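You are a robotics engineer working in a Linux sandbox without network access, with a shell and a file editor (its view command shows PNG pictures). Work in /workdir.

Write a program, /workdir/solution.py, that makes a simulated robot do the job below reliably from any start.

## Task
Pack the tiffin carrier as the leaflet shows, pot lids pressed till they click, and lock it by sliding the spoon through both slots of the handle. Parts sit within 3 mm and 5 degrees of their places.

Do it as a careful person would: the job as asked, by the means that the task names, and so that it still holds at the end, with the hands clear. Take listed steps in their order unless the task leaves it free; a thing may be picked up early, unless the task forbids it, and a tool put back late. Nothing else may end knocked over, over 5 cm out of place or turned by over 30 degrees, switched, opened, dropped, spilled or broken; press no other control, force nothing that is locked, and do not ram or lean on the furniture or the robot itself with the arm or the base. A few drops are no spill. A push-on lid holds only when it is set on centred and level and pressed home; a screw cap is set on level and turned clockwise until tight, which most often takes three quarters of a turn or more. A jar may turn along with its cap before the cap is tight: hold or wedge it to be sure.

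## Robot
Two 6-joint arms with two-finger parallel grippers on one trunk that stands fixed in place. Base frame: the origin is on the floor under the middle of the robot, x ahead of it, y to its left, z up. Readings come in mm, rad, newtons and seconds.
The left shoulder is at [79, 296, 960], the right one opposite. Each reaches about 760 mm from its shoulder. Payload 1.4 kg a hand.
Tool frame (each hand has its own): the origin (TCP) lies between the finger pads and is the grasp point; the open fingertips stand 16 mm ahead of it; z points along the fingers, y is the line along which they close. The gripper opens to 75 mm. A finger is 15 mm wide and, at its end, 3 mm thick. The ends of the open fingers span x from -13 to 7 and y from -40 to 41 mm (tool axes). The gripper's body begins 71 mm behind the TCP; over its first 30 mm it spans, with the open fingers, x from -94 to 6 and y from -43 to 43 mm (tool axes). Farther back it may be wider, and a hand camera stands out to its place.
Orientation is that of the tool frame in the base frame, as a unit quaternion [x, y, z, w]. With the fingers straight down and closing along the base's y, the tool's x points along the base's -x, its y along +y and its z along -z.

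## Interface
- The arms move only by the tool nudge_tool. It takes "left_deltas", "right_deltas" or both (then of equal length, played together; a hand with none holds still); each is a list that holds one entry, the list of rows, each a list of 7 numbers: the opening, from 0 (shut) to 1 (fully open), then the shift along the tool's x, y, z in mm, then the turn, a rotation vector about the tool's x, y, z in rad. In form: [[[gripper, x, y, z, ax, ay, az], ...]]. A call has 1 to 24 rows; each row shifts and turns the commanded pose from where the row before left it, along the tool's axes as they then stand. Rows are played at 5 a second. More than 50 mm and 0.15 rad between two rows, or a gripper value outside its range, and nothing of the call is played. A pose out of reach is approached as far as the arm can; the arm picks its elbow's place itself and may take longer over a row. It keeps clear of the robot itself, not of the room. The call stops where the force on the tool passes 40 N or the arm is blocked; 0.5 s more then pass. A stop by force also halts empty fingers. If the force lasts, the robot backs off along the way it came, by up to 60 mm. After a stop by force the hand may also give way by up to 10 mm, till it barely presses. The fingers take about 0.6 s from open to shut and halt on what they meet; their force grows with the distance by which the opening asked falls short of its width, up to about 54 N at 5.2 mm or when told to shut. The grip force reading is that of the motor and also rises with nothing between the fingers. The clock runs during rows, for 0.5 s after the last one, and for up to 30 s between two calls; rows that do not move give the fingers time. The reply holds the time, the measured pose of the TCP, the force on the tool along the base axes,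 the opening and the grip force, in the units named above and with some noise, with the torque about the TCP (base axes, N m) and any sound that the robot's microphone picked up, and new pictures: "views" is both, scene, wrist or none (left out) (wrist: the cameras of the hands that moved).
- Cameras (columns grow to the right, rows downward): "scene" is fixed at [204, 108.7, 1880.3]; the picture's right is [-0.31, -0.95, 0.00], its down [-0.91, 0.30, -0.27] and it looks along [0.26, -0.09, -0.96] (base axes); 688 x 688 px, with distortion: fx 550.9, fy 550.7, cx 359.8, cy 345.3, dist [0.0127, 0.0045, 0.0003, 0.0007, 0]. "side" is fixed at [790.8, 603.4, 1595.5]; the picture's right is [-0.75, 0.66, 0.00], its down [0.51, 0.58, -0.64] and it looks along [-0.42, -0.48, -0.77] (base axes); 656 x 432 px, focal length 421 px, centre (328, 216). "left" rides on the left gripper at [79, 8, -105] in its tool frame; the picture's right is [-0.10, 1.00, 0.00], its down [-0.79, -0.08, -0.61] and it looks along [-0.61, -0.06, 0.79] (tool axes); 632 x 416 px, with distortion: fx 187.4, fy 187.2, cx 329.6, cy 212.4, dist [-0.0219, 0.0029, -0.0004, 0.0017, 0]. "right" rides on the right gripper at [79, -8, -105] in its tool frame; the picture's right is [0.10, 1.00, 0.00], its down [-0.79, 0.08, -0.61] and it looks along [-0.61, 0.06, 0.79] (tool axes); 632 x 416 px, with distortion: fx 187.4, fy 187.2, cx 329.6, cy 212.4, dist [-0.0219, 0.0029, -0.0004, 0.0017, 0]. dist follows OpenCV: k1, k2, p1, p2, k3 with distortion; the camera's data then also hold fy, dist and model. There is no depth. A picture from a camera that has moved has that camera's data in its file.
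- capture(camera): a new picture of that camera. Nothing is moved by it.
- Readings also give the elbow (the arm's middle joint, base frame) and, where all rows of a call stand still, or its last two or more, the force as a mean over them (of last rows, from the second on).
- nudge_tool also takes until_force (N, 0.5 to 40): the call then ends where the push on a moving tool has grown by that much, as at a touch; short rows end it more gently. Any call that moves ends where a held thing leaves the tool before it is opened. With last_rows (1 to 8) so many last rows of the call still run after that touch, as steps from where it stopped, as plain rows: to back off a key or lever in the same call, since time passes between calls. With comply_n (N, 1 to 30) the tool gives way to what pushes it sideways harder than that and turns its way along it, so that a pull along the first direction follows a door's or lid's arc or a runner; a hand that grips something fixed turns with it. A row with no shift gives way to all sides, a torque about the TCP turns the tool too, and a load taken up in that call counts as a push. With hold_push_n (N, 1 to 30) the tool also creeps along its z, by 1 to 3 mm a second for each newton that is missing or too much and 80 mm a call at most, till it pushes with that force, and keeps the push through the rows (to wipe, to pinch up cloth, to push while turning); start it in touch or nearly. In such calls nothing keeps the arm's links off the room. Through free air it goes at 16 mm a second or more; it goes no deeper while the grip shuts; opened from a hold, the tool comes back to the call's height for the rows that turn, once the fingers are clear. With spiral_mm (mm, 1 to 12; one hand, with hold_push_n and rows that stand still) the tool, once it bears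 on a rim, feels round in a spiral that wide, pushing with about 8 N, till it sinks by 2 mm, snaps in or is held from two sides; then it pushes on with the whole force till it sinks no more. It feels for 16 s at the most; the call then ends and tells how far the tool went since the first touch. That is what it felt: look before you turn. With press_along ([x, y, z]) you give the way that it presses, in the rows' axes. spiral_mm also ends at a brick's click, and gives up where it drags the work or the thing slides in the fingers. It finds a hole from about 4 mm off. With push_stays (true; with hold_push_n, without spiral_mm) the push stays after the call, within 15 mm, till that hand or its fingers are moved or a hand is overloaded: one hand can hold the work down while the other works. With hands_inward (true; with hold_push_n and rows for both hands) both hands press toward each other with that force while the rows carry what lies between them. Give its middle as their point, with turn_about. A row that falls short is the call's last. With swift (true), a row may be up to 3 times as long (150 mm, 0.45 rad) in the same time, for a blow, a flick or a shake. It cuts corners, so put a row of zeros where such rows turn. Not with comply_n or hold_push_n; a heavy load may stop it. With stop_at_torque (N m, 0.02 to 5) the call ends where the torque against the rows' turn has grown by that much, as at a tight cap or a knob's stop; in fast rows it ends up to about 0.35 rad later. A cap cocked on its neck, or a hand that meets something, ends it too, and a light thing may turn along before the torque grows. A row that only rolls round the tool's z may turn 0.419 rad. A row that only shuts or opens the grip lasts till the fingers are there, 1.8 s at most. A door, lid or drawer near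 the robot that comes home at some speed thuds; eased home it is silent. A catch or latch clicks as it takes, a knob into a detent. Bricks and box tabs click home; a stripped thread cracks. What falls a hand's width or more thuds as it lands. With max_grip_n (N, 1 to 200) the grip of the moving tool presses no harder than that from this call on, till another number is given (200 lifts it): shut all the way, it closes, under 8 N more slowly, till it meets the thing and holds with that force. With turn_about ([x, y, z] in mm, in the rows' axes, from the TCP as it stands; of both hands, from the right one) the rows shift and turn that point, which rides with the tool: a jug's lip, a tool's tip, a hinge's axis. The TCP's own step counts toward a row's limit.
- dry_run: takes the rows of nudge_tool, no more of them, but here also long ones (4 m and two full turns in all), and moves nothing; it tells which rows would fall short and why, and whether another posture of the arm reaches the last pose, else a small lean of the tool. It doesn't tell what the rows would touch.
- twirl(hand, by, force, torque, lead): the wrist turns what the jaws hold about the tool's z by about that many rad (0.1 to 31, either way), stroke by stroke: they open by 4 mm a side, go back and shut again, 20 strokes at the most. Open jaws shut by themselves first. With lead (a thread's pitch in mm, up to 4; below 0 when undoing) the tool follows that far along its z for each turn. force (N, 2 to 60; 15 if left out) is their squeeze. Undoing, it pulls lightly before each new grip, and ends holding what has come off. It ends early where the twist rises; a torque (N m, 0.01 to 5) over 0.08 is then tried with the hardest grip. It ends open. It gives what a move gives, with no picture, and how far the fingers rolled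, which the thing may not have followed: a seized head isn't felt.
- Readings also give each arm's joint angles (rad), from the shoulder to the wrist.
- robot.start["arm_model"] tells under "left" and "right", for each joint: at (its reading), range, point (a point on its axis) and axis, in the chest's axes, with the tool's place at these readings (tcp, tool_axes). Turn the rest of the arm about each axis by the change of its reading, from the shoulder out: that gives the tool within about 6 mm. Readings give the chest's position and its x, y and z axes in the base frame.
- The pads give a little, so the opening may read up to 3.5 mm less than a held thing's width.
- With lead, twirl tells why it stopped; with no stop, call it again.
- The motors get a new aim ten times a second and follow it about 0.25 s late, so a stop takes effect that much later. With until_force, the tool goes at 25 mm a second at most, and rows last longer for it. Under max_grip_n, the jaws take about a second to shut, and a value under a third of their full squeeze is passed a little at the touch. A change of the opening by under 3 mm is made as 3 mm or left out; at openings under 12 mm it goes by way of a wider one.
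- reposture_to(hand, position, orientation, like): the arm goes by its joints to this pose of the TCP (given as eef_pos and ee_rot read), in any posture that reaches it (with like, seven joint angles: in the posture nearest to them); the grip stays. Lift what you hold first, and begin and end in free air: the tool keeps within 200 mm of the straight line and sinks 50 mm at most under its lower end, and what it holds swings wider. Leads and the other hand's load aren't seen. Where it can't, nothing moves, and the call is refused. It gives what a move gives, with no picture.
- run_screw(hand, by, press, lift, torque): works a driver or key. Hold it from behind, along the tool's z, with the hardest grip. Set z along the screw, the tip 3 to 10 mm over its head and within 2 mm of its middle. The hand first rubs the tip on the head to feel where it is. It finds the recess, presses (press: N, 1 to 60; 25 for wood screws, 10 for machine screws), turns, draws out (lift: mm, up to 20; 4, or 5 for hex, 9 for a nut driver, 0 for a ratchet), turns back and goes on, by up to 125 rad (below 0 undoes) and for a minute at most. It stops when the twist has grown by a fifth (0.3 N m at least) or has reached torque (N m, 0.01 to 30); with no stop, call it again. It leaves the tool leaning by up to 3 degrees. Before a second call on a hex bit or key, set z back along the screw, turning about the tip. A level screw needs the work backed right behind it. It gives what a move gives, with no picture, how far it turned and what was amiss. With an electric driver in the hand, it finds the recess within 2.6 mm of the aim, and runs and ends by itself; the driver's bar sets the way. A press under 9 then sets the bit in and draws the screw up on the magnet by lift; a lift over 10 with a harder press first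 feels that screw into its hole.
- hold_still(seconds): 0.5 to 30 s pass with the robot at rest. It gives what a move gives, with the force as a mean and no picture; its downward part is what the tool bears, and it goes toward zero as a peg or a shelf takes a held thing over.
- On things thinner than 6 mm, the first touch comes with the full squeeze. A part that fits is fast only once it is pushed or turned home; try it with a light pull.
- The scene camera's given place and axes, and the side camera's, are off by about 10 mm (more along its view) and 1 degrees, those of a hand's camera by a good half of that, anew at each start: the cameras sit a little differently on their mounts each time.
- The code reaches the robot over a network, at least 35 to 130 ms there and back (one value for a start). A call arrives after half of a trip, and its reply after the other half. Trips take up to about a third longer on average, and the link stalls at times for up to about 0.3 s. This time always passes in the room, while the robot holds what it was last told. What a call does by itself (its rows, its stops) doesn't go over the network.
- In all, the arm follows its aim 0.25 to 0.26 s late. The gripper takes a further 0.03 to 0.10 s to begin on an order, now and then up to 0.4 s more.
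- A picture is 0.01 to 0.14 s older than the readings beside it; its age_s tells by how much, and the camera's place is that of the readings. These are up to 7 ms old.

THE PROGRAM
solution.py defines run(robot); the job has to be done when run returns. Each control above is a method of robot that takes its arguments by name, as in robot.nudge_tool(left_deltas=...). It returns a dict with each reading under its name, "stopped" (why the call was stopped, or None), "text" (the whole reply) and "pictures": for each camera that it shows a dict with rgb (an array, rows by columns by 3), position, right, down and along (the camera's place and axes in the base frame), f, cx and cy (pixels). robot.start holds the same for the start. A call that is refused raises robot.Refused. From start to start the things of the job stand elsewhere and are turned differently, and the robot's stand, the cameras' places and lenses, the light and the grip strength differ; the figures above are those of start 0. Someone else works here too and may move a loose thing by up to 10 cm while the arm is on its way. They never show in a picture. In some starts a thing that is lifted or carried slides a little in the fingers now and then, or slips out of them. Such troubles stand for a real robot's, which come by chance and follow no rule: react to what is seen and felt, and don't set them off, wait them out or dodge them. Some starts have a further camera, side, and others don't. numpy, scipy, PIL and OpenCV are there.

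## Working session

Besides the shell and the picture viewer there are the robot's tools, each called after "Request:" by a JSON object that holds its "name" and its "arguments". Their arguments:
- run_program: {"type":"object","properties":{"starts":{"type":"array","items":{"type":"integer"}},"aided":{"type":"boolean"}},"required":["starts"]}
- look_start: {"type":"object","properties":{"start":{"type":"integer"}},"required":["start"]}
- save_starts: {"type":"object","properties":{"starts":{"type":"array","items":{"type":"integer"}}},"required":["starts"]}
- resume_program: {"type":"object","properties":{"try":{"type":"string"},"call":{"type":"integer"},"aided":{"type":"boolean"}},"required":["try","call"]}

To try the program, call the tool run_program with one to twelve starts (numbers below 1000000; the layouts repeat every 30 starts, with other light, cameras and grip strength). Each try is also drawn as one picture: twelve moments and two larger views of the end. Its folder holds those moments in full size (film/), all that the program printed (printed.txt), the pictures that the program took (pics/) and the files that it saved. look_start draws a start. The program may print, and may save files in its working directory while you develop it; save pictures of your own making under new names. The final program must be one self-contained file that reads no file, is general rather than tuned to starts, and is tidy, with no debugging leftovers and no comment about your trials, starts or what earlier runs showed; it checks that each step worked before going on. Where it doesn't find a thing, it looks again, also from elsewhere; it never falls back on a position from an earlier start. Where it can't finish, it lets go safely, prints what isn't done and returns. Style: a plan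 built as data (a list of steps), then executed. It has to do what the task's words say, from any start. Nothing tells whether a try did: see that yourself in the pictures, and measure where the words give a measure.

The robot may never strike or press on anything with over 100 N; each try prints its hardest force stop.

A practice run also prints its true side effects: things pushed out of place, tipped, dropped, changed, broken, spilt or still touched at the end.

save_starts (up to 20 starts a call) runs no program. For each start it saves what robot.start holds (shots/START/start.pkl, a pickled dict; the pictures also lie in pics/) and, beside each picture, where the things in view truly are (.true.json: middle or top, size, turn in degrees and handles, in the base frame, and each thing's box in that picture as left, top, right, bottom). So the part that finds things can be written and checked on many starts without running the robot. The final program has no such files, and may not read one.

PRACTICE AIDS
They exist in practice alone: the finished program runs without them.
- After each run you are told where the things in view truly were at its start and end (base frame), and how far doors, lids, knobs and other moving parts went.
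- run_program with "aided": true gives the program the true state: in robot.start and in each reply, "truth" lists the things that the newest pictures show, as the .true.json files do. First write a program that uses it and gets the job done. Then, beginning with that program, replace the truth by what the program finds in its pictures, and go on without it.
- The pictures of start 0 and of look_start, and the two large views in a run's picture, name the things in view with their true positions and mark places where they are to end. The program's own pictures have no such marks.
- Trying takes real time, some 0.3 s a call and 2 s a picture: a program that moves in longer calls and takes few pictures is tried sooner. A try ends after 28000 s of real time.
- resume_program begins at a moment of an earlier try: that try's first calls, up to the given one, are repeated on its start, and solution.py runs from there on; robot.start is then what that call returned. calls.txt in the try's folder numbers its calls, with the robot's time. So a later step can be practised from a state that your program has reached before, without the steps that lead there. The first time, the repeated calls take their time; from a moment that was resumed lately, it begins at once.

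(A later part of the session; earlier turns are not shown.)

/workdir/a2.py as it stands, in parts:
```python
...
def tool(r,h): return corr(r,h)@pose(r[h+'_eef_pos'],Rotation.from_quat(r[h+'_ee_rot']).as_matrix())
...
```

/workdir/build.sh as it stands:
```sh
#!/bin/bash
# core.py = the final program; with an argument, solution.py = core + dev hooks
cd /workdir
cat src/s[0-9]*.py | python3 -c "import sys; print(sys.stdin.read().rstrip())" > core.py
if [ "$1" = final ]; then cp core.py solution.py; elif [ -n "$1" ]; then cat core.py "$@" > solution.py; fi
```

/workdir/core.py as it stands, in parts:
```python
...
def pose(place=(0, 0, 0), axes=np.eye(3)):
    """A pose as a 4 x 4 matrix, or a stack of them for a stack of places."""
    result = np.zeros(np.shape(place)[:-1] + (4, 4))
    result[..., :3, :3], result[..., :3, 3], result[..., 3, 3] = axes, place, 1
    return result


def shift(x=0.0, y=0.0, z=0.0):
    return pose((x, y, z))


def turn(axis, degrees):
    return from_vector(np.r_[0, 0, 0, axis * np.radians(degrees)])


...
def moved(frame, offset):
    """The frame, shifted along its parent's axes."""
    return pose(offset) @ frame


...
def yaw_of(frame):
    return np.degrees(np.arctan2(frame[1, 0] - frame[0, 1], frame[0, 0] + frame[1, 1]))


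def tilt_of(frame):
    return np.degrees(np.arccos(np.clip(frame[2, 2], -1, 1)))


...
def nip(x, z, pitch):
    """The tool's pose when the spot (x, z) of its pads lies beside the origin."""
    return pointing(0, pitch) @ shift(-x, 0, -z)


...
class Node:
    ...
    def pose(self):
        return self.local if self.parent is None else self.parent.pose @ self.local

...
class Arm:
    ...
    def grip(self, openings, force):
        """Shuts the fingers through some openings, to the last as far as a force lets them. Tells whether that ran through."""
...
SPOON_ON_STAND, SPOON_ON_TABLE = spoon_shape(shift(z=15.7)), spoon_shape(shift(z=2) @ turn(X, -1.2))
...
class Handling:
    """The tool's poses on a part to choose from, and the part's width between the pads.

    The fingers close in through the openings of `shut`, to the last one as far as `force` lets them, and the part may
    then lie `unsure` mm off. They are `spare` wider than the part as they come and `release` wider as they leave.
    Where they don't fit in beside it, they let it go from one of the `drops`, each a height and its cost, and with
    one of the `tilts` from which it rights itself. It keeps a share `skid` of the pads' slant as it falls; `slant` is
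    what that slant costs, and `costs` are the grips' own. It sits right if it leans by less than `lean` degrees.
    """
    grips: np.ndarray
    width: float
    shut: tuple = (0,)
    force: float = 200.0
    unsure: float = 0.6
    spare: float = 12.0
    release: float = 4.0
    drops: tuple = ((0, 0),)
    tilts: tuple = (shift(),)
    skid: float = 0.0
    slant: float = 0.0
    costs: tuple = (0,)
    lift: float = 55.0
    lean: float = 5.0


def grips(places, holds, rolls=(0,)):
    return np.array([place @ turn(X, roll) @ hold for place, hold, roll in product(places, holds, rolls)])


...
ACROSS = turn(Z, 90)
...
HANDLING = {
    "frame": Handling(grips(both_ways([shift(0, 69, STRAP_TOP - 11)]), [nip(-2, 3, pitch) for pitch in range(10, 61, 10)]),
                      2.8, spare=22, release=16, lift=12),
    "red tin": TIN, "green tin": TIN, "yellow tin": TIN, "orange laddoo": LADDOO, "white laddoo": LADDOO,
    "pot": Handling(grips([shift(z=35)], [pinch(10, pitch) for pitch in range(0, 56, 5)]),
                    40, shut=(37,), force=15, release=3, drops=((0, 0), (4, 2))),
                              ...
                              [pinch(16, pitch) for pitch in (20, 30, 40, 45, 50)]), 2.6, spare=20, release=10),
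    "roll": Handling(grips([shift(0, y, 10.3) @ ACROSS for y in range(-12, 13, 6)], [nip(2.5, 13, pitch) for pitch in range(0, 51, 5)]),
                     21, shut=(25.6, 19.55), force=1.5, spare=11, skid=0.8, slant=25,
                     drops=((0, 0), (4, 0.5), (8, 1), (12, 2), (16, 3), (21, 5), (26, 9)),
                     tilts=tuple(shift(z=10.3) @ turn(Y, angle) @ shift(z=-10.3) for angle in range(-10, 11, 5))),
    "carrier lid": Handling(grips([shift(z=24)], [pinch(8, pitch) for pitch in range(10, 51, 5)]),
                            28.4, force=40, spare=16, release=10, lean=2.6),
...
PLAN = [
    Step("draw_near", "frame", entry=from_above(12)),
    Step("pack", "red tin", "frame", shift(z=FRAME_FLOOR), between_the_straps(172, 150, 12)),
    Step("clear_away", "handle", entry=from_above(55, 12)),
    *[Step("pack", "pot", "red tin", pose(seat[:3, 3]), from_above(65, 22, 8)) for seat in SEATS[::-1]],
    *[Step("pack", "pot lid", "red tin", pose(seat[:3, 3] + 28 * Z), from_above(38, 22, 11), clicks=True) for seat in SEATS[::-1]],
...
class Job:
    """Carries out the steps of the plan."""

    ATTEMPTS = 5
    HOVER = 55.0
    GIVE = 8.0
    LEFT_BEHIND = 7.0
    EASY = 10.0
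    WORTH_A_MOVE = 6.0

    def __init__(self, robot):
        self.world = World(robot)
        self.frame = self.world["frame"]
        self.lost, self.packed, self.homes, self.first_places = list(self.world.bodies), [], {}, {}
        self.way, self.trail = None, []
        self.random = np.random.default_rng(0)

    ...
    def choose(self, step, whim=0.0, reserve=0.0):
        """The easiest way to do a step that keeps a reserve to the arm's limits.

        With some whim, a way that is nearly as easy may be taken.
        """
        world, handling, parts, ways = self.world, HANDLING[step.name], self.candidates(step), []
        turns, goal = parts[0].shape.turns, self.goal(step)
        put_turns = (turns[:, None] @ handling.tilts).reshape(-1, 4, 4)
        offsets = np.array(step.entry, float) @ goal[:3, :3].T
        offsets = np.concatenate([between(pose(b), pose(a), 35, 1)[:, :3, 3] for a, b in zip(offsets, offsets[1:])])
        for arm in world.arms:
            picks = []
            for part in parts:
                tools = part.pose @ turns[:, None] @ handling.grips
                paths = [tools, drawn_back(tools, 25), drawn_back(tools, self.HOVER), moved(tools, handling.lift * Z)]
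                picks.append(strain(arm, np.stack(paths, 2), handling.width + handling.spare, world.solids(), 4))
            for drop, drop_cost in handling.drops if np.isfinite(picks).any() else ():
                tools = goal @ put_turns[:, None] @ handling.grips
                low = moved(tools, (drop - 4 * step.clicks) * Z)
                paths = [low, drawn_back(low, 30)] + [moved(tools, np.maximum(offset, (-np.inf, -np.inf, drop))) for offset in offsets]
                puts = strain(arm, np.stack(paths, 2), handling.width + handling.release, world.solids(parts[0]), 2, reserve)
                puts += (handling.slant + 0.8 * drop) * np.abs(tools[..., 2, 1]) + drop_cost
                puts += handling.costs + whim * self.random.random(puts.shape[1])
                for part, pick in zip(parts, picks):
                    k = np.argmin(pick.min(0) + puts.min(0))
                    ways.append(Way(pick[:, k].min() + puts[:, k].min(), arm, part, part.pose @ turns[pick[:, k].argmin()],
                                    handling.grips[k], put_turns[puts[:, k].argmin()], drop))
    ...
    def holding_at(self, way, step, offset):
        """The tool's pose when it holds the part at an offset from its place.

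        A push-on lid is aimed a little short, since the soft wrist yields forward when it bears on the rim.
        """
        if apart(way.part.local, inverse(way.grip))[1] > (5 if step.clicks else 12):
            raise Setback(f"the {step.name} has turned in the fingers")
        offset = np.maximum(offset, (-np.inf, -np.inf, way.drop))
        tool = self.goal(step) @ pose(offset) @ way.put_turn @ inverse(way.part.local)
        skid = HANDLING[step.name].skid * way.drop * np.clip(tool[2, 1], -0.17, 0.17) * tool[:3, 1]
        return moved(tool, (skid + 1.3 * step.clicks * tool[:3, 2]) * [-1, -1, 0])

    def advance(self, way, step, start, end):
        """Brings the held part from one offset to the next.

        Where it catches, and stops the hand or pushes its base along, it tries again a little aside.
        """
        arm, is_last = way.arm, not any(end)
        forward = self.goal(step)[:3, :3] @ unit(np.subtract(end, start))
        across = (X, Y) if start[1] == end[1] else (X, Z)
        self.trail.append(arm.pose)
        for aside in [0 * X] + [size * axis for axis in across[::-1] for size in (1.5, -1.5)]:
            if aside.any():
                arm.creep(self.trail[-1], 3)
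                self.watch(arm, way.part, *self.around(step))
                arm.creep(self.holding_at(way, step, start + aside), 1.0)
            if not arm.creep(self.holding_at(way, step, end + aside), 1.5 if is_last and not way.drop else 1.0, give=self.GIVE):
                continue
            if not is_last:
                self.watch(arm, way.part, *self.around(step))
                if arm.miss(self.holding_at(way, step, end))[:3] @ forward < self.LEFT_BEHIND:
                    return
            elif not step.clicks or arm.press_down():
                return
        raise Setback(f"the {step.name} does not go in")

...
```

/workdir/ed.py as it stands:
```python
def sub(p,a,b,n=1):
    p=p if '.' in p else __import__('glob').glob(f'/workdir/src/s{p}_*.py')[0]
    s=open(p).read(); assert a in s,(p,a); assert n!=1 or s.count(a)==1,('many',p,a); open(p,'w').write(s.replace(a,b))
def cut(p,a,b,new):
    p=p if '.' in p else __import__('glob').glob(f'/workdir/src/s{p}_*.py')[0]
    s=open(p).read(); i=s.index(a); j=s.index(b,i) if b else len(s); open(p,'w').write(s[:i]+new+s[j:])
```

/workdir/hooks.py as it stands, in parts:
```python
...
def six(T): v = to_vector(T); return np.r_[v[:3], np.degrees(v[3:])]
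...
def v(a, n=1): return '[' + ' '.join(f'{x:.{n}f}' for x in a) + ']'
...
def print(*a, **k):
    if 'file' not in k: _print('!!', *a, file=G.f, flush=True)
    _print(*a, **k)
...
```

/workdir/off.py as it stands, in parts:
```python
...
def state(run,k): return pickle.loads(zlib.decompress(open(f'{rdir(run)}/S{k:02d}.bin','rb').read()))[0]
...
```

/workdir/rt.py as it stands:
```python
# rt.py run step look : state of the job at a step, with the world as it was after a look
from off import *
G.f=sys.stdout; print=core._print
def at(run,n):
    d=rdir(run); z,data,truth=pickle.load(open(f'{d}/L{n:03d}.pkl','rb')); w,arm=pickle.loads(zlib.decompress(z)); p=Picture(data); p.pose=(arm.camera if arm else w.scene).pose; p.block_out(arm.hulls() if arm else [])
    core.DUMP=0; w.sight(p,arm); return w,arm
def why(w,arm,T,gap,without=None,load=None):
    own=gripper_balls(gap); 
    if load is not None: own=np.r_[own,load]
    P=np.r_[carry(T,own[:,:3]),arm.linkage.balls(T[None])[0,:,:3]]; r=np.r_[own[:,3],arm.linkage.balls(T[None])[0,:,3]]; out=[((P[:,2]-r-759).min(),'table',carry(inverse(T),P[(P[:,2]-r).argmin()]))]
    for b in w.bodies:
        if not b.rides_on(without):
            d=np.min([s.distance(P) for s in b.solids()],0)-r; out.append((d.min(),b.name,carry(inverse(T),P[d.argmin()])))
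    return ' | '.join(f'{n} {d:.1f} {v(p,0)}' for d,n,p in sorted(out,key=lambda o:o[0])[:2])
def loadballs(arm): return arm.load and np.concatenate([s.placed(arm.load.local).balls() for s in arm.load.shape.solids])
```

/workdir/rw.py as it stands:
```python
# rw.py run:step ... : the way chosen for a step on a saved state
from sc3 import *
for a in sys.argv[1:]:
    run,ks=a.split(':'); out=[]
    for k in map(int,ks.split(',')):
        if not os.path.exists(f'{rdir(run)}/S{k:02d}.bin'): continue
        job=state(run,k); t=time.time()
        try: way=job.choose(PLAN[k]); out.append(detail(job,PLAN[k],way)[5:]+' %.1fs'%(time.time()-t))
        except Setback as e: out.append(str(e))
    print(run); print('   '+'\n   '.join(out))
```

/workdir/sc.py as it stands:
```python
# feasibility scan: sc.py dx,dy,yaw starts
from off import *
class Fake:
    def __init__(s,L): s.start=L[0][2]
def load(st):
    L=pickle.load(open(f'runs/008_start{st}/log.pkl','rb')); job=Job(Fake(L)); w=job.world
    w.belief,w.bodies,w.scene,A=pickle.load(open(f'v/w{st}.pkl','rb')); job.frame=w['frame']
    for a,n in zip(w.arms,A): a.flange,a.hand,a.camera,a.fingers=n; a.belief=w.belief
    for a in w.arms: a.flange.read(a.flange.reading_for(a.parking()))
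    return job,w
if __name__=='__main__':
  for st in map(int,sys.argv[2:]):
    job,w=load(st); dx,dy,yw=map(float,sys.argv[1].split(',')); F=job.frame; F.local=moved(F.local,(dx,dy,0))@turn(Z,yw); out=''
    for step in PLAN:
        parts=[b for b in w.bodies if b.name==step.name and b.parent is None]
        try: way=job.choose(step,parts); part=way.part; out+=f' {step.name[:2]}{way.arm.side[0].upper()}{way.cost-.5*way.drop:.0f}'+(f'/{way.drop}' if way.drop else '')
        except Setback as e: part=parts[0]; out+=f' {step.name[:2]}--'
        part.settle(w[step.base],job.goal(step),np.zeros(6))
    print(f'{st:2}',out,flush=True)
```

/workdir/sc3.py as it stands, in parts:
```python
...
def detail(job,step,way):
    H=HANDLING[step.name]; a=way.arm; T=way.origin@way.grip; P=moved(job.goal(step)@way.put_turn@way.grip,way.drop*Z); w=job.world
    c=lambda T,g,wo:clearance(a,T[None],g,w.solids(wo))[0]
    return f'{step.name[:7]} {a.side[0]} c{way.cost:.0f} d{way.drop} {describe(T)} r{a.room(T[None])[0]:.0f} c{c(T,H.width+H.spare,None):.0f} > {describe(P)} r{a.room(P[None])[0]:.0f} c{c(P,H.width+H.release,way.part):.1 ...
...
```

Request:
{"name": "run_program", "arguments": {"starts": [35,37,92,123], "aided": true}}

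```text
start 35: the program ran to its end; ended at 251 s after 229 calls; force stops 0; side effects: none; picture: runs/036_start35/film.png
truly, at the start (base frame, mm): red tin middle [420.0, 295.0, 787.0], turned -90.0 degrees; chutney pot middle [370.0, -215.0, 776.0], turned 0.0 degrees; chutney pot middle [370.0, -285.0, 776.0], turned -90.0 degrees; chutney pot middle [370.0, -355.0, 776.0], turned -90.0 degrees; pitha roll middle [343.0, -440.0, 769.0], turned -90.0 degrees; cross divider middle [550.0, -240.0, 777.0], turned 0.0 degrees; orange laddoo middle [520.0, -367.0, 777.0], turned 0.0 degrees; white coconut laddoo middle [520.0, -437.0, 777.0], turned 0.0 degrees; green tin middle [580.0, 295.0, 787.0], turned -90.0 degrees; orange laddoo middle [590.0, -367.0, 777.0], turned 0.0 degrees; pitha roll middle [395.0, -440.0, 769.0], turned -90.0 degrees; pitha roll middle [447.0, -440.0, 769.0], turned -90.0 degrees; white coconut laddoo middle [590.0, -437.0, 777.0], turned 0.0 degrees; carrier lid middle [556.0, 127.0, 771.0], turned 3.0 degrees; carrier handle middle [410.0, -50.0, 798.0], turned -90.0 degrees; locking spoon middle [325.0, -72.0, 775.0], turned -90.0 degrees
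truly, at the end (base frame, mm): red tin middle [420.0, 295.0, 787.0], turned -90.0 degrees; chutney pot middle [370.0, -215.0, 776.0], turned 0.0 degrees; chutney pot middle [370.0, -285.0, 776.0], turned -90.0 degrees; chutney pot middle [370.0, -355.0, 776.0], turned -90.0 degrees; pitha roll middle [352.0, -439.0, 770.0], turned -90.0 degrees; cross divider middle [550.0, -240.0, 777.0], turned 0.0 degrees; orange laddoo middle [520.0, -367.0, 777.0], turned 0.0 degrees; white coconut laddoo middle [520.0, -437.0, 777.0], turned 0.0 degrees; green tin middle [580.0, 295.0, 787.0], turned -90.0 degrees; orange laddoo middle [590.0, -367.0, 777.0], turned 0.0 degrees; pitha roll middle [394.0, -441.0, 769.0], turned -89.0 degrees; pitha roll middle [449.0, -442.0, 769.0], turned -90.0 degrees; white coconut laddoo middle [590.0, -437.0, 777.0], turned 0.0 degrees; carrier lid middle [556.0, 127.0, 771.0], turned 3.0 degrees; carrier handle middle [410.0, -50.0, 798.0], turned -90.0 degrees; locking spoon middle [325.0, -72.0, 775.0], turned -90.0 degrees
D 10 8 sl -0.17 t0>0 [0 0] e-2.9 y0
D -10 8 sl 0.18 t0>0 [0 0] e0.1 y0
D 10 12 sl -0.17 t10>0 [0 0] e-0.5 y0
D -10 12 sl 0.17 t0>0 [0 0] e0.3 y0
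D 5 12 sl -0.08 t0>0 [0 0] e0.7 y0
D -5 12 sl 0.09 t5>0 [-1 0] e-0.8 y0
D 15 10 sl -0.26 t0>0 [0 0] e-3.6 y0
D -15 10 sl 0.26 t0>0 [0 0] e0.8 y0
D 10 16 sl -0.18 t10>0 [-3 0] e-2.8 y0
D -10 16 sl 0.17 t0>0 [0 0] e12.1 y0
D 20 10 sl -0.34 t0>0 [0 0] e-2.7 y0
D -20 10 sl 0.35 t21>0 [3 0] e3.1 y0

start 37: the program ran to its end; ended at 236 s after 210 calls; force stops 0; side effects: none; picture: runs/036_start37/film.png
truly, at the start (base frame, mm): red tin middle [420.0, 395.0, 787.0], turned -90.0 degrees; chutney pot middle [370.0, -115.0, 776.0], turned 0.0 degrees; chutney pot middle [370.0, -185.0, 776.0], turned -90.0 degrees; chutney pot middle [370.0, -255.0, 776.0], turned -90.0 degrees; pitha roll middle [343.0, -340.0, 769.0], turned -90.0 degrees; cross divider middle [550.0, -140.0, 777.0], turned 0.0 degrees; orange laddoo middle [520.0, -267.0, 777.0], turned 0.0 degrees; white coconut laddoo middle [520.0, -337.0, 777.0], turned 0.0 degrees; green tin middle [580.0, 398.0, 787.0], turned -90.0 degrees; orange laddoo middle [590.0, -267.0, 777.0], turned 0.0 degrees; pitha roll middle [395.0, -340.0, 769.0], turned -90.0 degrees; pitha roll middle [447.0, -340.0, 769.0], turned -90.0 degrees; white coconut laddoo middle [590.0, -337.0, 777.0], turned 0.0 degrees; carrier lid middle [551.0, 259.0, 771.0], turned -5.0 degrees; carrier handle middle [410.0, 50.0, 798.0], turned -90.0 degrees; locking spoon middle [325.0, 28.0, 775.0], turned -90.0 degrees
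truly, at the end (base frame, mm): red tin middle [420.0, 395.0, 787.0], turned -90.0 degrees; chutney pot middle [370.0, -115.0, 776.0], turned 0.0 degrees; chutney pot middle [370.0, -185.0, 776.0], turned -90.0 degrees; chutney pot middle [370.0, -255.0, 776.0], turned -90.0 degrees; pitha roll middle [359.0, -340.0, 769.0], turned -90.0 degrees; cross divider middle [550.0, -140.0, 777.0], turned 0.0 degrees; orange laddoo middle [520.0, -267.0, 777.0], turned 0.0 degrees; white coconut laddoo middle [520.0, -337.0, 777.0], turned 0.0 degrees; green tin middle [580.0, 398.0, 787.0], turned -90.0 degrees; orange laddoo middle [590.0, -267.0, 777.0], turned 0.0 degrees; pitha roll middle [390.0, -340.0, 769.0], turned -90.0 degrees; pitha roll middle [452.0, -339.0, 769.0], turned -90.0 degrees; white coconut laddoo middle [590.0, -337.0, 777.0], turned 0.0 degrees; carrier lid middle [551.0, 259.0, 771.0], turned -5.0 degrees; carrier handle middle [410.0, 50.0, 798.0], turned -90.0 degrees; locking spoon middle [325.0, 28.0, 775.0], turned -90.0 degrees
D 10 8 sl -0.18 t10>0 [-2 0] e-1.7 y0
D -10 8 sl 0.18 t10>0 [0 0] e0.8 y-1
D 10 12 sl -0.17 t10>0 [-1 -1] e-1.5 y0
D -10 12 sl 0.18 t10>0 [3 0] e2.4 y1
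D 5 12 sl -0.09 t5>0 [0 0] e0.2 y0
D -5 12 sl 0.08 t5>0 [-1 0] e-0.8 y0
D 15 10 sl -0.25 t15>0 [-3 0] e-3.0 y0
D -15 10 sl 0.26 t15>0 [3 0] e3.7 y0
D 10 16 sl -0.17 t10>0 [-5 0] e-5.1 y2
D -10 16 sl 0.17 t10>90 [18 -1] e18.1 y0
D 20 10 sl -0.35 t20>0 [-6 0] e-5.4 y0
D -20 10 sl 0.34 t20>0 [5 0] e6.1 y0

start 92: the program ran to its end; ended at 229 s after 216 calls; force stops 0; side effects: none; picture: runs/036_start92/film.png
truly, at the start (base frame, mm): red tin middle [370.0, 295.0, 787.0], turned -90.0 degrees; chutney pot middle [320.0, -215.0, 776.0], turned 0.0 degrees; chutney pot middle [320.0, -285.0, 776.0], turned -90.0 degrees; chutney pot middle [320.0, -355.0, 776.0], turned -90.0 degrees; pitha roll middle [293.0, -440.0, 769.0], turned -90.0 degrees; cross divider middle [500.0, -240.0, 777.0], turned 0.0 degrees; orange laddoo middle [470.0, -367.0, 777.0], turned 0.0 degrees; white coconut laddoo middle [470.0, -437.0, 777.0], turned 0.0 degrees; green tin middle [530.0, 295.0, 787.0], turned -90.0 degrees; orange laddoo middle [540.0, -367.0, 777.0], turned 0.0 degrees; pitha roll middle [345.0, -440.0, 769.0], turned -90.0 degrees; pitha roll middle [397.0, -440.0, 769.0], turned -90.0 degrees; white coconut laddoo middle [540.0, -437.0, 777.0], turned 0.0 degrees; carrier lid middle [514.0, 147.0, 771.0], turned 2.0 degrees; carrier handle middle [360.0, -50.0, 798.0], turned -90.0 degrees; locking spoon middle [275.0, -72.0, 775.0], turned -90.0 degrees
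truly, at the end (base frame, mm): red tin middle [370.0, 295.0, 787.0], turned -90.0 degrees; chutney pot middle [320.0, -215.0, 776.0], turned 0.0 degrees; chutney pot middle [320.0, -285.0, 776.0], turned -90.0 degrees; chutney pot middle [320.0, -355.0, 776.0], turned -90.0 degrees; pitha roll middle [291.0, -439.0, 769.0], turned -89.0 degrees; cross divider middle [500.0, -240.0, 777.0], turned 0.0 degrees; orange laddoo middle [470.0, -367.0, 777.0], turned 0.0 degrees; white coconut laddoo middle [470.0, -437.0, 777.0], turned 0.0 degrees; green tin middle [530.0, 295.0, 787.0], turned -90.0 degrees; orange laddoo middle [540.0, -367.0, 777.0], turned 0.0 degrees; pitha roll middle [340.0, -440.0, 769.0], turned -89.0 degrees; pitha roll middle [400.0, -441.0, 769.0], turned -90.0 degrees; white coconut laddoo middle [540.0, -437.0, 777.0], turned 0.0 degrees; carrier lid middle [514.0, 147.0, 771.0], turned 2.0 degrees; carrier handle middle [360.0, -50.0, 798.0], turned -90.0 degrees; locking spoon middle [275.0, -72.0, 775.0], turned -90.0 degrees
D 10 8 sl -0.18 t10>0 [-1 0] e-1.8 y0
D -10 8 sl 0.18 t10>0 [1 0] e0.6 y0
D 10 12 sl -0.18 t11>0 [-3 0] e-2.8 y0
D -10 12 sl 0.17 t10>0 [-1 0] e-0.3 y0
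D 5 12 sl -0.09 t5>0 [0 -1] e-0.3 y0
D -5 12 sl 0.09 t5>0 [-1 0] e-1.0 y0
D 15 10 sl -0.26 t15>0 [-3 0] e-2.9 y0
D -15 10 sl 0.26 t15>0 [5 0] e4.4 y0
D 10 16 sl -0.18 t10>90 [-18 0] e-18.1 y0
D -10 16 sl 0.17 t10>0 [1 0] e1.4 y0
D 20 10 sl -0.34 t20>0 [-6 -1] e-5.9 y1
D -20 10 sl 0.34 t110>90 [5 0] e4.8 y0

start 123: the program ran to its end; ended at 222 s after 216 calls; force stops 0; side effects: none; picture: runs/036_start123/film.png
truly, at the start (base frame, mm): red tin middle [470.0, 395.0, 787.0], turned -90.0 degrees; chutney pot middle [420.0, -115.0, 776.0], turned 0.0 degrees; chutney pot middle [420.0, -185.0, 776.0], turned -90.0 degrees; chutney pot middle [420.0, -255.0, 776.0], turned -90.0 degrees; pitha roll middle [393.0, -340.0, 769.0], turned -90.0 degrees; cross divider middle [600.0, -140.0, 777.0], turned 0.0 degrees; orange laddoo middle [570.0, -267.0, 777.0], turned 0.0 degrees; white coconut laddoo middle [570.0, -337.0, 777.0], turned 0.0 degrees; green tin middle [630.0, 397.0, 787.0], turned -90.0 degrees; orange laddoo middle [640.0, -267.0, 777.0], turned 0.0 degrees; pitha roll middle [445.0, -340.0, 769.0], turned -90.0 degrees; pitha roll middle [497.0, -340.0, 769.0], turned -90.0 degrees; white coconut laddoo middle [640.0, -337.0, 777.0], turned 0.0 degrees; carrier lid middle [593.0, 262.0, 791.0], turned -11.0 degrees; carrier handle middle [460.0, 50.0, 798.0], turned -90.0 degrees; locking spoon middle [375.0, 28.0, 775.0], turned -90.0 degrees
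truly, at the end (base frame, mm): red tin middle [470.0, 395.0, 787.0], turned -90.0 degrees; chutney pot middle [420.0, -115.0, 776.0], turned 0.0 degrees; chutney pot middle [420.0, -185.0, 776.0], turned -90.0 degrees; chutney pot middle [420.0, -255.0, 776.0], turned -90.0 degrees; pitha roll middle [403.0, -341.0, 770.0], turned -90.0 degrees; cross divider middle [600.0, -140.0, 777.0], turned 0.0 degrees; orange laddoo middle [570.0, -267.0, 777.0], turned 0.0 degrees; white coconut laddoo middle [570.0, -337.0, 777.0], turned 0.0 degrees; green tin middle [630.0, 397.0, 787.0], turned -90.0 degrees; orange laddoo middle [640.0, -267.0, 777.0], turned 0.0 degrees; pitha roll middle [441.0, -341.0, 769.0], turned -90.0 degrees; pitha roll middle [502.0, -340.0, 769.0], turned -90.0 degrees; white coconut laddoo middle [640.0, -337.0, 777.0], turned 0.0 degrees; carrier lid middle [593.0, 262.0, 791.0], turned -11.0 degrees; carrier handle middle [460.0, 50.0, 798.0], turned -90.0 degrees; locking spoon middle [375.0, 28.0, 775.0], turned -90.0 degrees
D 10 8 sl -0.18 t10>0 [-3 1] e-2.9 y0
D -10 8 sl 0.18 t10>0 [1 0] e1.0 y0
D 10 12 the roll is not where it was
D -10 12 sl 0.17 t10>0 [3 0] e2.5 y0
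D 5 12 sl -0.09 t0>0 [52 3] e0.6 y1
D -5 12 sl 0.08 t5>0 [0 -1] e-0.3 y0
D 15 10 sl -0.26 t15>0 [-4 0] e-3.8 y0
D -15 10 sl 0.26 t16>0 [2 0] e1.9 y1
D 10 16 sl -0.17 t10>0 [-3 0] e-2.7 y0
D -10 16 sl 0.17 t10>53 [11 0] e11.7 y0
D 20 10 sl -0.34 t53>53 [0 0] e-4.5 y0
D -20 10 sl 0.34 t20>0 [5 0] e5.5 y0
```

```bash
cd /workdir && export OMP_NUM_THREADS=1 && python3 - <<'E'
from ed import *
cut('9','''    Where they don't fit in beside it''','''    """
    grips: np.ndarray''','''    Where they don't fit in beside it, they let it go from one of the `drops`, each a height and its cost, and in one
    of the `tilts`, from which it rights itself. `slant` is what slanted pads cost, and `costs` are the grips' own.
    It sits right if it leans by less than `lean` degrees.
''')
sub('9','''    skid: float = 0.0
''','')
cut('9','''    "roll": Handling(''','''    "carrier lid": Handling''','''    "roll": Handling(grips([shift(0, y, 10.3) @ ACROSS for y in range(-12, 13, 6)], [nip(2.5, 13, pitch) for pitch in range(0, 51, 5)]),
                     21, shut=(25.6, 19.55), force=1.5, spare=11, tilts=ROLL_TILTS, slant=25,
                     drops=((0, 0), (4, 0.5), (8, 1), (12, 2), (16, 3), (21, 5), (26, 9))),
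''')
sub('9','''BOWL = ''','''ROLL_TILTS = tuple(shift(0.013 * angle * abs(angle), 0, 10.3) @ turn(Y, angle) @ shift(z=-10.3) for angle in range(-15, 16, 5))
BOWL = ''')
sub('9','''        put_turns = (turns[:, None] @ handling.tilts).reshape(-1, 4, 4)
''','')
sub('9','''                tools = goal @ put_turns[:, None] @ handling.grips
''','''                put_turns = np.array([way @ tilt for way in turns for tilt in handling.tilts if drop * tilt_of(tilt) < self.TUMBLES])
                tools = goal @ put_turns[:, None] @ handling.grips
''')
sub('9','''    LEFT_BEHIND = 7.0
''','''    LEFT_BEHIND = 7.0
    TUMBLES = 125.0
''')
cut('9','''        skid = HANDLING''','''
    def advance''','''        return moved(tool, 1.3 * step.clicks * tool[:3, 2] * [-1, -1, 0])
''')
E
./build.sh; grep -n "def tilt_of" -A4 core.py; python3 rw.py 034_start120:17,19 034_start121:17,19 034_start122:17 034_start123:17,18,19 034_start133:17 034_start142:17 034_start145:17 030_start63:17,18,19 030_start93:17 028_start33:17 029_start63:17 030_start98:17 030_start95:17 029_start89:17 029_start68:17,18,19
```

```text
76:def tilt_of(frame):
77-    return np.degrees(np.arccos(np.clip(frame[2, 2], -1, 1)))
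78-
79-
80-def apart(a, b):
034_start120
   r c13 d8 h90 p40 r-0 r17 c6 > h74 p40 r-11 r19 c3.7 0.6s
   r c10 d16 h90 p35 r0 r19 c6 > h75 p36 r-1 r15 c4.2 1.5s
034_start121
   r c11 d12 h-90 p40 r-0 r38 c6 > h67 p40 r-6 r23 c4.0 0.5s
   r c7 d12 h-90 p30 r-0 r48 c6 > h67 p30 r-1 r22 c3.7 0.7s
034_start122
   r c8 d8 h-90 p30 r0 r49 c6 > h90 p31 r-5 r21 c5.1 0.6s
034_start123
   r c17 d12 h-90 p45 r-0 r23 c6 > h73 p45 r-11 r14 c5.1 0.2s
   r c10 d8 h-90 p45 r-0 r23 c6 > h73 p45 r-6 r19 c4.9 0.3s
   r c12 d16 h-90 p40 r-0 r26 c6 > h73 p40 r-1 r14 c2.7 0.4s
034_start133
   r c11 d12 h-91 p40 r0 r37 c6 > h68 p39 r-5 r19 c4.1 0.4s
034_start142
   r c8 d16 h-90 p35 r-0 r26 c6 > h76 p34 r-1 r21 c3.8 1.3s
034_start145
   r c12 d8 h-89 p40 r-0 r37 c6 > h75 p40 r-9 r24 c3.6 0.3s
030_start63
   r c19 d8 h-89 p45 r0 r23 c6 > h75 p45 r-16 r17 c2.3 0.2s
   r c13 d8 h-89 p45 r0 r23 c6 > h75 p45 r-6 r15 c4.9 0.3s
   r c15 d16 h-89 p40 r0 r26 c6 > h75 p40 r-1 r11 c2.7 0.4s
030_start93
   r c18 d8 h-90 p45 r0 r22 c6 > h76 p45 r-16 r19 c2.3 0.2s
028_start33
   r c18 d8 h-90 p45 r-0 r23 c6 > h76 p45 r-15 r18 c2.3 0.2s
029_start63
   r c20 d8 h-89 p45 r0 r23 c6 > h79 p44 r-16 r15 c2.3 0.2s
030_start98
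   r c10 d8 h-90 p35 r0 r24 c6 > h74 p34 r-6 r19 c3.9 0.5s
030_start95
   r c8 d8 h-90 p35 r-0 r40 c6 > h72 p34 r-5 r27 c4.0 0.6s
029_start89
   r c13 d8 h-90 p40 r-0 r34 c6 > h75 p39 r-11 r17 c3.7 0.3s
029_start68
   the roll is out of reach
   r c15 d8 h-90 p15 r-0 r32 c6 > h117 p14 r-15 r22 c3.0 0.3s
   r c16 d21 h-90 p35 r-0 r24 c6 > h116 p34 r-5 r15 c3.2 0.7s
```

```bash
cd /workdir && export OMP_NUM_THREADS=1 && python3 - <<'E'
from ed import *
sub('9','for angle in range(-15, 16, 5))','for angle in range(-20, 21, 5))')
sub('9','if drop * tilt_of(tilt) < self.TUMBLES])','if drop ** 2 * tilt_of(tilt) < self.TUMBLES])')
sub('9','TUMBLES = 125.0','TUMBLES = 1500.0')
E
./build.sh; python3 rw.py 029_start68:17,18,19 030_start63:17 034_start123:17; python3 - <<'E'
from sc3 import *
for k in 0,1,2,9,16,17: print(k,v(six(state('029_start68',k).frame.pose)))
E
grep -n "^!!\|REHEARSE" runs/029_start68/log.txt | head -20
```

```text
029_start68
   r c20 d8 h-90 p15 r-0 r33 c6 > h117 p14 r-20 r18 c2.0 0.3s
   r c15 d8 h-90 p15 r-0 r32 c6 > h117 p14 r-15 r22 c3.0 0.5s
   r c17 d16 h-90 p30 r-0 r28 c6 > h116 p29 r-5 r15 c1.7 0.9s
030_start63
   r c19 d8 h-89 p45 r0 r23 c6 > h75 p45 r-16 r17 c2.3 0.2s
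034_start123
   r c17 d12 h-90 p45 r-0 r23 c6 > h73 p45 r-11 r14 c5.1 0.3s
0 [0.0 0.0 0.0 0.0 0.0 0.0]
1 [534.4 69.0 759.1 -0.0 0.4 -0.3]
2 [535.3 68.8 759.1 0.0 0.4 -0.3]
9 [531.8 67.2 758.8 -0.2 0.1 0.5]
16 [512.5 21.9 758.7 -0.3 0.4 27.3]
17 [512.1 22.2 758.8 -0.3 0.5 26.2]
18: REHEARSE [534.4 69.0 759.1 -0.0 0.4 -0.3] 7.8 cpu 25
19: REHEARSE [499.4 69.0 759.1 -0.1 0.4 -16.3] 4.1 cpu 28
20: REHEARSE [500.8 45.5 759.1 -0.1 0.4 -16.3] 3.6 cpu 31
21: REHEARSE [500.8 92.5 759.1 -0.1 0.4 -16.3] 4.3 cpu 34
22: REHEARSE [520.4 30.5 759.1 -0.1 0.4 -16.3] 3.6 cpu 37
23: REHEARSE [520.4 107.6 759.1 -0.1 0.4 -16.3] 4.5 cpu 39
65: REHEARSE [410.9 69.4 758.8 -0.2 0.0 -0.4] 25.6 cpu 52
66: REHEARSE [423.0 414.1 759.1 0.0 0.0 0.0] 6.8 cpu 59
527:!! white laddoo: the frame is not where it was
564:!! white laddoo: the frame is not where it was
652:!! yellow tin: the carrier lid has been moved
929:!! spoon: the spoon is out of reach
930:!! spoon: the spoon is out of reach
931:!! spoon: the spoon is out of reach
932:!! spoon: the spoon is out of reach
```

```bash
cd /workdir && export OMP_NUM_THREADS=1 && python3 rw.py 029_start68:20,21,22; sed -n '500,570p' runs/029_start68/log.txt | cut -c1-220 | grep -v "^   c\|creep"; cat runs/029_start68/printed.txt | tail -20 | cut -c1-300; ls runs/029_start68 | grep -v "^[LPS]"
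```

```text
029_start68
   er l c6 d0 h-20 p35 r0 r56 c3 > h-33 p36 r-0 r22 c17.5 0.1s
   e l c6 d0 h-92 p20 r60 r10 c6 > h-63 p21 r59 r30 c30.0 0.0s
   the spoon is out of reach
  LOOK 90 c330 r hand[-0.2 -0.5 0.1 0.1 -0.0 0.1] fg0.57  | red tin 657 s0.10 c-1.0 d[-0.0 -0.0 -0.0 -0.0 0.0 0.0] | green tin 1201 s0.47 c-1.0 d[0.0 -0.0 -0.0 0.0 -0.0 -0.0] | frame 908 s0.30 c-1.0 d[-0.6 1.1 -0.0 0.0 -
  MISFIT orange laddoo [1.6 0.0 0.0] [-0.8 1.3 -0.0 -0.0 0.0 -0.0]
  FRAME [533.4 69.0 758.6 -0.2 0.2 0.4] | orange laddoo [-0.1 34.9 58.3 -0.9 0.4 69.5] T[532 85 835 y59 t1] | orange laddoo [-1.9 -34.6 59.3 -0.9 -0.2 -0.8] T[530 16 837 y-30 t1]
  TRUE orange laddoo [-2.0 -34.0 -5.0] yaw 60 tilt 1 basetilt 1 est [-0.8 1.3 -0.0 -0.0 0.0 -0.0] goal [0.0 -35.0 3.4]
STEP 14 white laddoo call 330 real 1314 cpu 115 {'nud': (249, 1030), 'cap': (81, 125)}
 WAY white laddoo right cost 18.6 drop 24 from [ 518.2 -317.9  759. ] pick h-20 p40 r5 put h-0 p40 r4 grip [-6.6 -0.9 27.4]
  LOOK 91 c333 r hand[-0.2 0.5 0.0 -0.1 -0.0 -0.1] fg0.35  | white laddoo 135 s0.61 c1.0 d[0.3 -0.3 -0.0 0.0 0.0 0.0]
  LOOK 92 c335 r hand[-0.1 0.2 0.0 -0.0 -0.0 -0.0] fg0.33  | white laddoo 137 s0.59 c1.0 d[0.0 -0.3 -0.0 -0.0 -0.0 0.0]
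  LOOK 93 c340 r hand[0.2 -0.9 0.3 0.2 0.1 0.0] fg0.45  | white laddoo 81 s0.41 c0.0 d[-0.1 0.1 -0.0 -0.0 0.0 0.0]
  LOOK 94 c342 r hand[0.5 -0.5 -0.5 0.0 -0.0 -0.0] fg0.59  | leaflet 213 s0.13 c0.2 d[0.0 -0.0 -0.0 0.0 -0.0 0.0] | carrier lid 436 s0.03 c-1.0 d[0.0 -0.0 -0.0 -0.0 0.0 -0.0] | red tin 223 s0.09 c-1.0 d[0.0 -0.0 0.0 0.0 
  LOOK 95 c342 r hand[0.2 -0.2 0.1 0.0 0.0 -0.1] fg0.59  | leaflet 246 s0.08 c0.3 d[-0.0 -0.0 -0.0 0.0 0.0 -0.0] | red tin 401 s0.20 c-1.0 d[-0.0 0.0 0.0 -0.0 0.0 -0.0] | green tin 1305 s0.16 c-1.0 d[0.0 -0.0 0.0 -0.0 0.
  LOOK 96 c342 r hand[0.1 -0.0 0.1 0.0 0.0 -0.0] fg0.59  | leaflet 258 s0.08 c0.2 d[-0.0 -0.0 -0.0 0.0 0.0 -0.0] | red tin 459 s0.11 c-1.0 d[-0.0 0.0 -0.0 0.0 -0.0 0.0] | green tin 1271 s0.16 c-1.0 d[-0.1 -0.0 0.0 -0.0 0
  LOOK 97 c342 r hand[0.0 -0.0 0.0 0.0 -0.0 -0.0] fg0.59  | leaflet 261 s0.07 c0.2 d[-0.0 0.0 -0.0 -0.0 0.0 -0.0] | red tin 439 s0.08 c-1.0 d[-0.0 0.0 -0.0 0.0 -0.0 0.0] | green tin 1265 s0.11 c-1.0 d[0.0 0.0 -0.0 -0.0 -
!! white laddoo: the frame is not where it was
 locate ['white laddoo'] 1
  LOOK 98 c351 scene  | carrier lid 246 s0.07 c-1.0 d[-0.0 -0.1 -0.0 -0.0 0.0 -0.0] | green tin 728 s0.42 c-1.0 d[-0.3 -0.3 0.0 -0.0 0.0 -0.0] | frame 312 s0.37 c-1.0 d[-22.8 -5.7 0.1 -0.3 0.2 -1.4] | white laddoo 58 s0.
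  LOOK 99 c353 l hand[-0.6 -0.2 -0.2 -0.0 -0.0 0.2] fg0.58  | carrier lid 217 s0.08 c-1.0 d[-0.0 0.0 0.0 0.0 0.0 -0.0] | green tin 171 s0.46 c-1.0 d[0.2 -0.1 -0.0 -0.0 -0.0 -0.0] | frame 103 s0.18 c-1.0 d[-0.1 -0.1 0.2 0
  LOOK 100 c356 r hand[0.1 0.1 -0.3 -0.1 -0.0 0.0] fg0.50  | green tin 573 s0.42 c-1.0 d[0.1 0.0 -0.1 0.1 -0.0 0.2] | frame 677 s0.31 c-1.0 d[-0.0 -0.2 -0.2 -0.1 0.2 -0.4] | white laddoo 53 s0.44 c1.0 d[-0.1 0.4 0.0 0.0 
 WAY white laddoo right cost 20.1 drop 29 from [ 519.1 -319.6  759. ] pick h-0 p40 r5 put h-0 p40 r4 grip [-6.6 -0.9 27.4]
  LOOK 101 c360 r hand[-0.6 -0.1 0.2 0.1 0.1 -0.0] fg0.42  | white laddoo 140 s0.58 c1.0 d[0.0 0.4 -0.0 -0.0 -0.0 -0.0]
  LOOK 102 c367 r hand[0.4 -0.7 0.3 0.2 0.1 0.1] fg0.42  | white laddoo 87 s0.44 c0.1 d[-0.1 -0.1 0.1 0.0 -0.0 0.0]
  LOOK 103 c369 r hand[0.0 -0.0 0.0 -0.0 -0.0 -0.0] fg0.59  | leaflet 234 s0.16 c0.3 d[-0.0 0.0 -0.0 -0.0 0.0 -0.0] | carrier lid 451 s0.03 c-1.0 d[0.0 0.0 -0.0 0.0 0.0 0.0] | red tin 217 s0.08 c-1.0 d[-0.0 0.0 -0.0 -0.0
  LOOK 104 c369 r hand[0.3 -0.1 0.2 0.0 0.0 -0.1] fg0.59  | leaflet 261 s0.11 c0.4 d[-0.0 0.0 -0.0 0.0 0.0 -0.0] | carrier lid 478 s0.24 c-1.0 d[5.2 5.8 0.1 0.0 0.1 0.0] | red tin 348 s0.03 c-1.0 d[-0.0 -0.0 0.0 0.0 0.0 
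  LOOK 105 c369 r hand[0.2 -0.0 0.1 0.0 -0.0 -0.0] fg0.59  | leaflet 273 s0.08 c0.2 d[-0.0 -0.0 -0.0 0.0 0.0 -0.0] | carrier lid 478 s0.25 c-1.0 d[-0.2 -0.3 0.0 0.0 0.0 -0.0] | red tin 605 s0.06 c-1.0 d[-0.0 -0.0 0.0 -0.
  LOOK 106 c369 r hand[0.1 -0.0 0.1 0.0 -0.0 -0.0] fg0.59  | leaflet 273 s0.09 c0.2 d[-0.0 -0.0 -0.0 0.0 0.0 -0.0] | red tin 354 s0.13 c-1.0 d[0.0 -0.0 0.0 -0.0 -0.0 -0.0] | green tin 1325 s0.12 c-1.0 d[-0.0 0.0 -0.0 0.0
!! white laddoo: the frame is not where it was
white laddoo: the frame is not where it was
white laddoo: the frame is not where it was
yellow tin: the carrier lid has been moved
spoon: the spoon is out of reach
spoon: the spoon is out of reach
spoon: the spoon is out of reach
spoon: the spoon is out of reach
FAILED 22 spoon
DONE call 583
calls.txt
film
film.png
log.txt
pics
printed.txt
solution.py
```

```bash
cd /workdir && export OMP_NUM_THREADS=1 && grep -n "spoon" runs/034_start120/log.txt | grep -v LOOK | tail -22 | cut -c1-200; cat > t5.py <<'E'
from sc3 import *
from rt import why
for run in '034_start120','034_start123','034_start122':
  job=state(run,22); w=job.world; s=w['spoon']; p0=s.pose.copy(); print(run,v(six(p0)),v(six(job.frame.pose)))
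  s.own_shape=SPOON_ON_TABLE
  for dx,dy,yw in (0,0,0),(30,-50,0),(60,-120,-20),(80,-200,-40),(40,-100,30):
    s.local=pose((p0[0,3]+dx,p0[1,3]+dy,759))@turn(Z,yaw_of(p0)+yw)@shift(z=2)@turn(X,-1.2)
    try: way=job.choose(PLAN[22]); print('  ',dx,dy,yw,detail(job,PLAN[22],way),v(way.grip[:3,3]),why(w,way.arm,way.origin@way.grip,46))
    except Setback as e: print('  ',e)
E
python3 t5.py; grep -n "spoon" runs/035_start{35,37,92}/log.txt | grep -v LOOK | cut -c1-200 | head -30
```

```text
938:STEP 22 spoon call 600 real 2516 cpu 352 {'nud': (449, 1732), 'cap': (151, 217)}
939: WAY spoon right cost 2.3 drop 0 from [306.   57.5 775.3] pick h90 p30 r0 put h75 p30 r0 grip [ -0.  -92.9   6.7]
979:!! spoon: the right arm was stopped: stopped in row 4 (right hand): the held thing left the tool; the commanded pose is now the measured one
982: locate ['spoon'] 1
987: WAY spoon right cost 2.9 drop 0 from [320.  -11.3 774.7] pick h72 p30 r0 put h75 p30 r0 grip [ -0.  -92.9   6.7]
1044:!! spoon: the frame is not where it was
1065: locate ['spoon'] 1
1090: WAY spoon right cost 4.9 drop 0 from [320.4 -10.3 774.6] pick h70 p45 r0 put h76 p44 r-0 grip [ -0.  -93.9   5.3]
1107:!! spoon: the fingers missed the spoon
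1113: locate ['spoon'] 1
1118: locate ['spoon'] 2
1123: locate ['spoon'] 3
1128: locate ['spoon'] 4
1133: locate ['spoon'] 5
1138: WAY spoon right cost 8.3 drop 0 from [331.5  14.1 774.7] pick h70 p45 r0 put h76 p44 r-0 grip [ -0.  -93.9   5.3]
1152:!! spoon: the fingers missed the spoon
1155:FAILED 22 spoon
034_start120 [306.0 57.5 775.3 0.1 0.2 -0.4] [489.1 46.8 758.7 -0.2 0.1 -15.3]
   0 0 0 spoon r c12 d0 h90 p29 r-0 r50 c2 > h75 p30 r0 r21 c15.8 [-0.0 -92.7 14.3] table -0.1 [6 -24 16] | spoon 7.2 [-2 24 16]
   30 -50 0 spoon r c12 d0 h90 p29 r-0 r52 c2 > h75 p30 r0 r21 c15.8 [-0.0 -92.7 14.3] table -0.1 [6 -24 16] | spoon 7.2 [-2 24 16]
   60 -120 -20 spoon r c12 d0 h70 p29 r-0 r51 c2 > h75 p30 r0 r21 c15.8 [-0.0 -92.7 14.3] table -0.1 [6 -24 16] | spoon 7.2 [-2 24 16]
   80 -200 -40 spoon r c12 d0 h50 p29 r-0 r28 c2 > h75 p30 r0 r21 c15.8 [-0.0 -92.7 14.3] table -0.1 [6 -24 16] | spoon 7.2 [-2 24 16]
   40 -100 30 spoon r c12 d0 h120 p29 r-0 r23 c2 > h75 p30 r0 r21 c15.8 [-0.0 -92.7 14.3] table -0.1 [6 -24 16] | spoon 7.2 [-2 -24 16]
034_start123 [354.1 3.4 775.1 0.1 0.2 -0.5] [528.5 -2.5 759.1 -0.2 0.1 -16.2]
   0 0 0 spoon r c13 d0 h90 p39 r-0 r41 c1 > h74 p40 r0 r22 c21.4 [-0.0 -94.7 13.4] table -0.3 [6 -24 16] | spoon 7.1 [6 25 8]
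   30 -50 0 spoon r c13 d0 h90 p39 r-0 r38 c1 > h74 p40 r0 r22 c21.4 [-0.0 -94.7 13.4] table -0.3 [6 -24 16] | spoon 7.1 [6 25 8]
   60 -120 -20 spoon r c13 d0 h70 p39 r-0 r42 c1 > h74 p40 r0 r22 c21.4 [-0.0 -94.7 13.4] table -0.3 [6 -24 16] | spoon 7.1 [6 25 8]
   80 -200 -40 spoon r c13 d0 h50 p39 r-0 r47 c1 > h74 p40 r0 r22 c21.4 [-0.0 -94.7 13.4] table -0.3 [6 -24 16] | spoon 7.1 [6 -25 8]
   40 -100 30 spoon r c16 d0 h120 p34 r-0 r6 c2 > h74 p35 r0 r15 c19.0 [-0.0 -93.7 13.9] table -0.2 [6 -24 16] | spoon 7.1 [6 25 8]
034_start122 [285.9 -88.5 775.1 -0.0 0.1 0.1] [496.7 -65.8 758.7 -0.1 -0.1 0.0]
   0 0 0 spoon r c14 d0 h90 p19 r-0 r25 c3 > h90 p20 r-0 r14 c9.3 [-0.0 -90.6 14.9] table 0.3 [6 -24 16] | spoon 7.2 [-2 24 16]
   30 -50 0 spoon r c14 d0 h90 p19 r-0 r40 c3 > h90 p20 r-0 r14 c9.3 [-0.0 -90.6 14.9] table 0.3 [6 -24 16] | spoon 7.2 [-2 24 16]
   60 -120 -20 spoon r c14 d0 h70 p19 r-0 r31 c3 > h90 p20 r-0 r14 c9.3 [-0.0 -90.6 14.9] table 0.3 [6 -24 16] | spoon 7.2 [-2 24 16]
   80 -200 -40 spoon r c15 d0 h50 p19 r-0 r9 c3 > h90 p20 r-0 r14 c9.3 [-0.0 -90.6 14.9] table 0.3 [6 -24 16] | spoon 7.2 [-2 -24 16]
   40 -100 30 spoon r c16 d0 h120 p14 r-0 r8 c3 > h90 p15 r-0 r11 c7.1 [-0.0 -89.5 15.1] table 0.6 [6 -24 16] | spoon 7.1 [-5 25 12]
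runs/035_start35/log.txt:210: WAY spoon right cost 26.0 drop 0 from [356.2 -78.6 774.9] pick h90 p20 r-10 put h90 p20 r-10 grip [ -0.9 -92.1   7.4]
runs/035_start35/log.txt:228:STEP 22 spoon call 147
runs/035_start35/log.txt:230: locate ['spoon'] 1
runs/035_start35/log.txt:235: locate ['spoon'] 1
runs/035_start35/log.txt:240: WAY spoon right cost 48.8 drop 0 from [ 369.7 -120.3  761.1] pick h69 p19 r-10 put h90 p20 r-10 grip [ -0.9 -92.1   7.4]
runs/035_start35/log.txt:272:!! spoon: the right arm was stopped: stopped in row 3 (right hand): the force on the tool passed its limit at 40 N (the readings are from after the stop); the commanded po
runs/035_start35/log.txt:275: WAY spoon right cost 50.2 drop 0 from [ 366.5 -127.6  761.1] pick h69 p19 r-10 put h90 p20 r-10 grip [ -0.9 -92.1   7.4]
runs/035_start35/log.txt:303:!! spoon: the right arm was stopped: stopped in row 3 (right hand): the force on the tool passed its limit at 40 N (the readings are from after the stop); the commanded po
runs/035_start35/log.txt:306: WAY spoon right cost 52.5 drop 0 from [ 366.5 -127.8  761.1] pick h69 p24 r-10 put h90 p25 r-10 grip [ -0.8 -92.5   7. ]
runs/035_start35/log.txt:334:!! spoon: the right arm was stopped: stopped in row 3 (right hand): the force on the tool passed its limit at 40 N (the readings are from after the stop); the commanded po
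runs/035_start35/log.txt:337: WAY spoon right cost 49.7 drop 0 from [ 366.4 -128.5  761.1] pick h69 p19 r-10 put h90 p20 r-10 grip [ -0.9 -92.1   7.4]
runs/035_start35/log.txt:365:!! spoon: the right arm was stopped: stopped in row 3 (right hand): the force on the tool passed its limit at 40 N (the readings are from after the stop); the commanded po
runs/035_start35/log.txt:366:spoon ok False
runs/035_start37/log.txt:347: WAY spoon right cost 26.1 drop 0 from [313.5  33.8 774.9] pick h90 p35 r-10 put h91 p35 r-10 grip [ -0.7 -93.3   6.2]
runs/035_start37/log.txt:363:STEP 22 spoon call 192
runs/035_start37/log.txt:365: locate ['spoon'] 1
runs/035_start37/log.txt:370: locate ['spoon'] 1
runs/035_start37/log.txt:375: WAY spoon right cost 47.8 drop 0 from [332.5 -12.1 761. ] pick h80 p39 r-10 put h91 p40 r-10 grip [ -0.6 -93.6   5.8]
runs/035_start37/log.txt:403:!! spoon: the right arm was stopped: stopped in row 3 (right hand): the force on the tool passed its limit at 40 N (the readings are from after the stop); the commanded po
runs/035_start37/log.txt:406: WAY spoon right cost 48.8 drop 0 from [331.7 -10.1 761. ] pick h80 p34 r-10 put h91 p35 r-10 grip [ -0.7 -93.3   6.2]
runs/035_start37/log.txt:434:!! spoon: the right arm was stopped: stopped in row 2 (right hand): the force on the tool passed its limit at 40 N (the readings are from after the stop); the commanded po
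runs/035_start37/log.txt:437: WAY spoon right cost 49.2 drop 0 from [331.8 -10.1 761. ] pick h80 p44 r-10 put h91 p45 r-10 grip [ -0.5 -93.9   5.3]
runs/035_start37/log.txt:465:!! spoon: the right arm was stopped: stopped in row 3 (right hand): the force on the tool passed its limit at 40 N (the readings are from after the stop); the commanded po
runs/035_start37/log.txt:468: WAY spoon right cost 49.3 drop 0 from [331.7 -10.1 761.1] pick h80 p44 r-10 put h91 p45 r-10 grip [ -0.5 -93.9   5.3]
runs/035_start37/log.txt:496:!! spoon: the right arm was stopped: stopped in row 3 (right hand): the force on the tool passed its limit at 40 N (the readings are from after the stop); the commanded po
runs/035_start37/log.txt:497:spoon ok False
runs/035_start92/log.txt:203: WAY spoon right cost 4.8 drop 0 from [273.3 -57.3 774.8] pick h90 p20 r0 put h89 p20 r0 grip [ -0.  -92.1   7.5]
runs/035_start92/log.txt:222:STEP 22 spoon call 142
runs/035_start92/log.txt:224: locate ['spoon'] 1
runs/035_start92/log.txt:229: locate ['spoon'] 2
```

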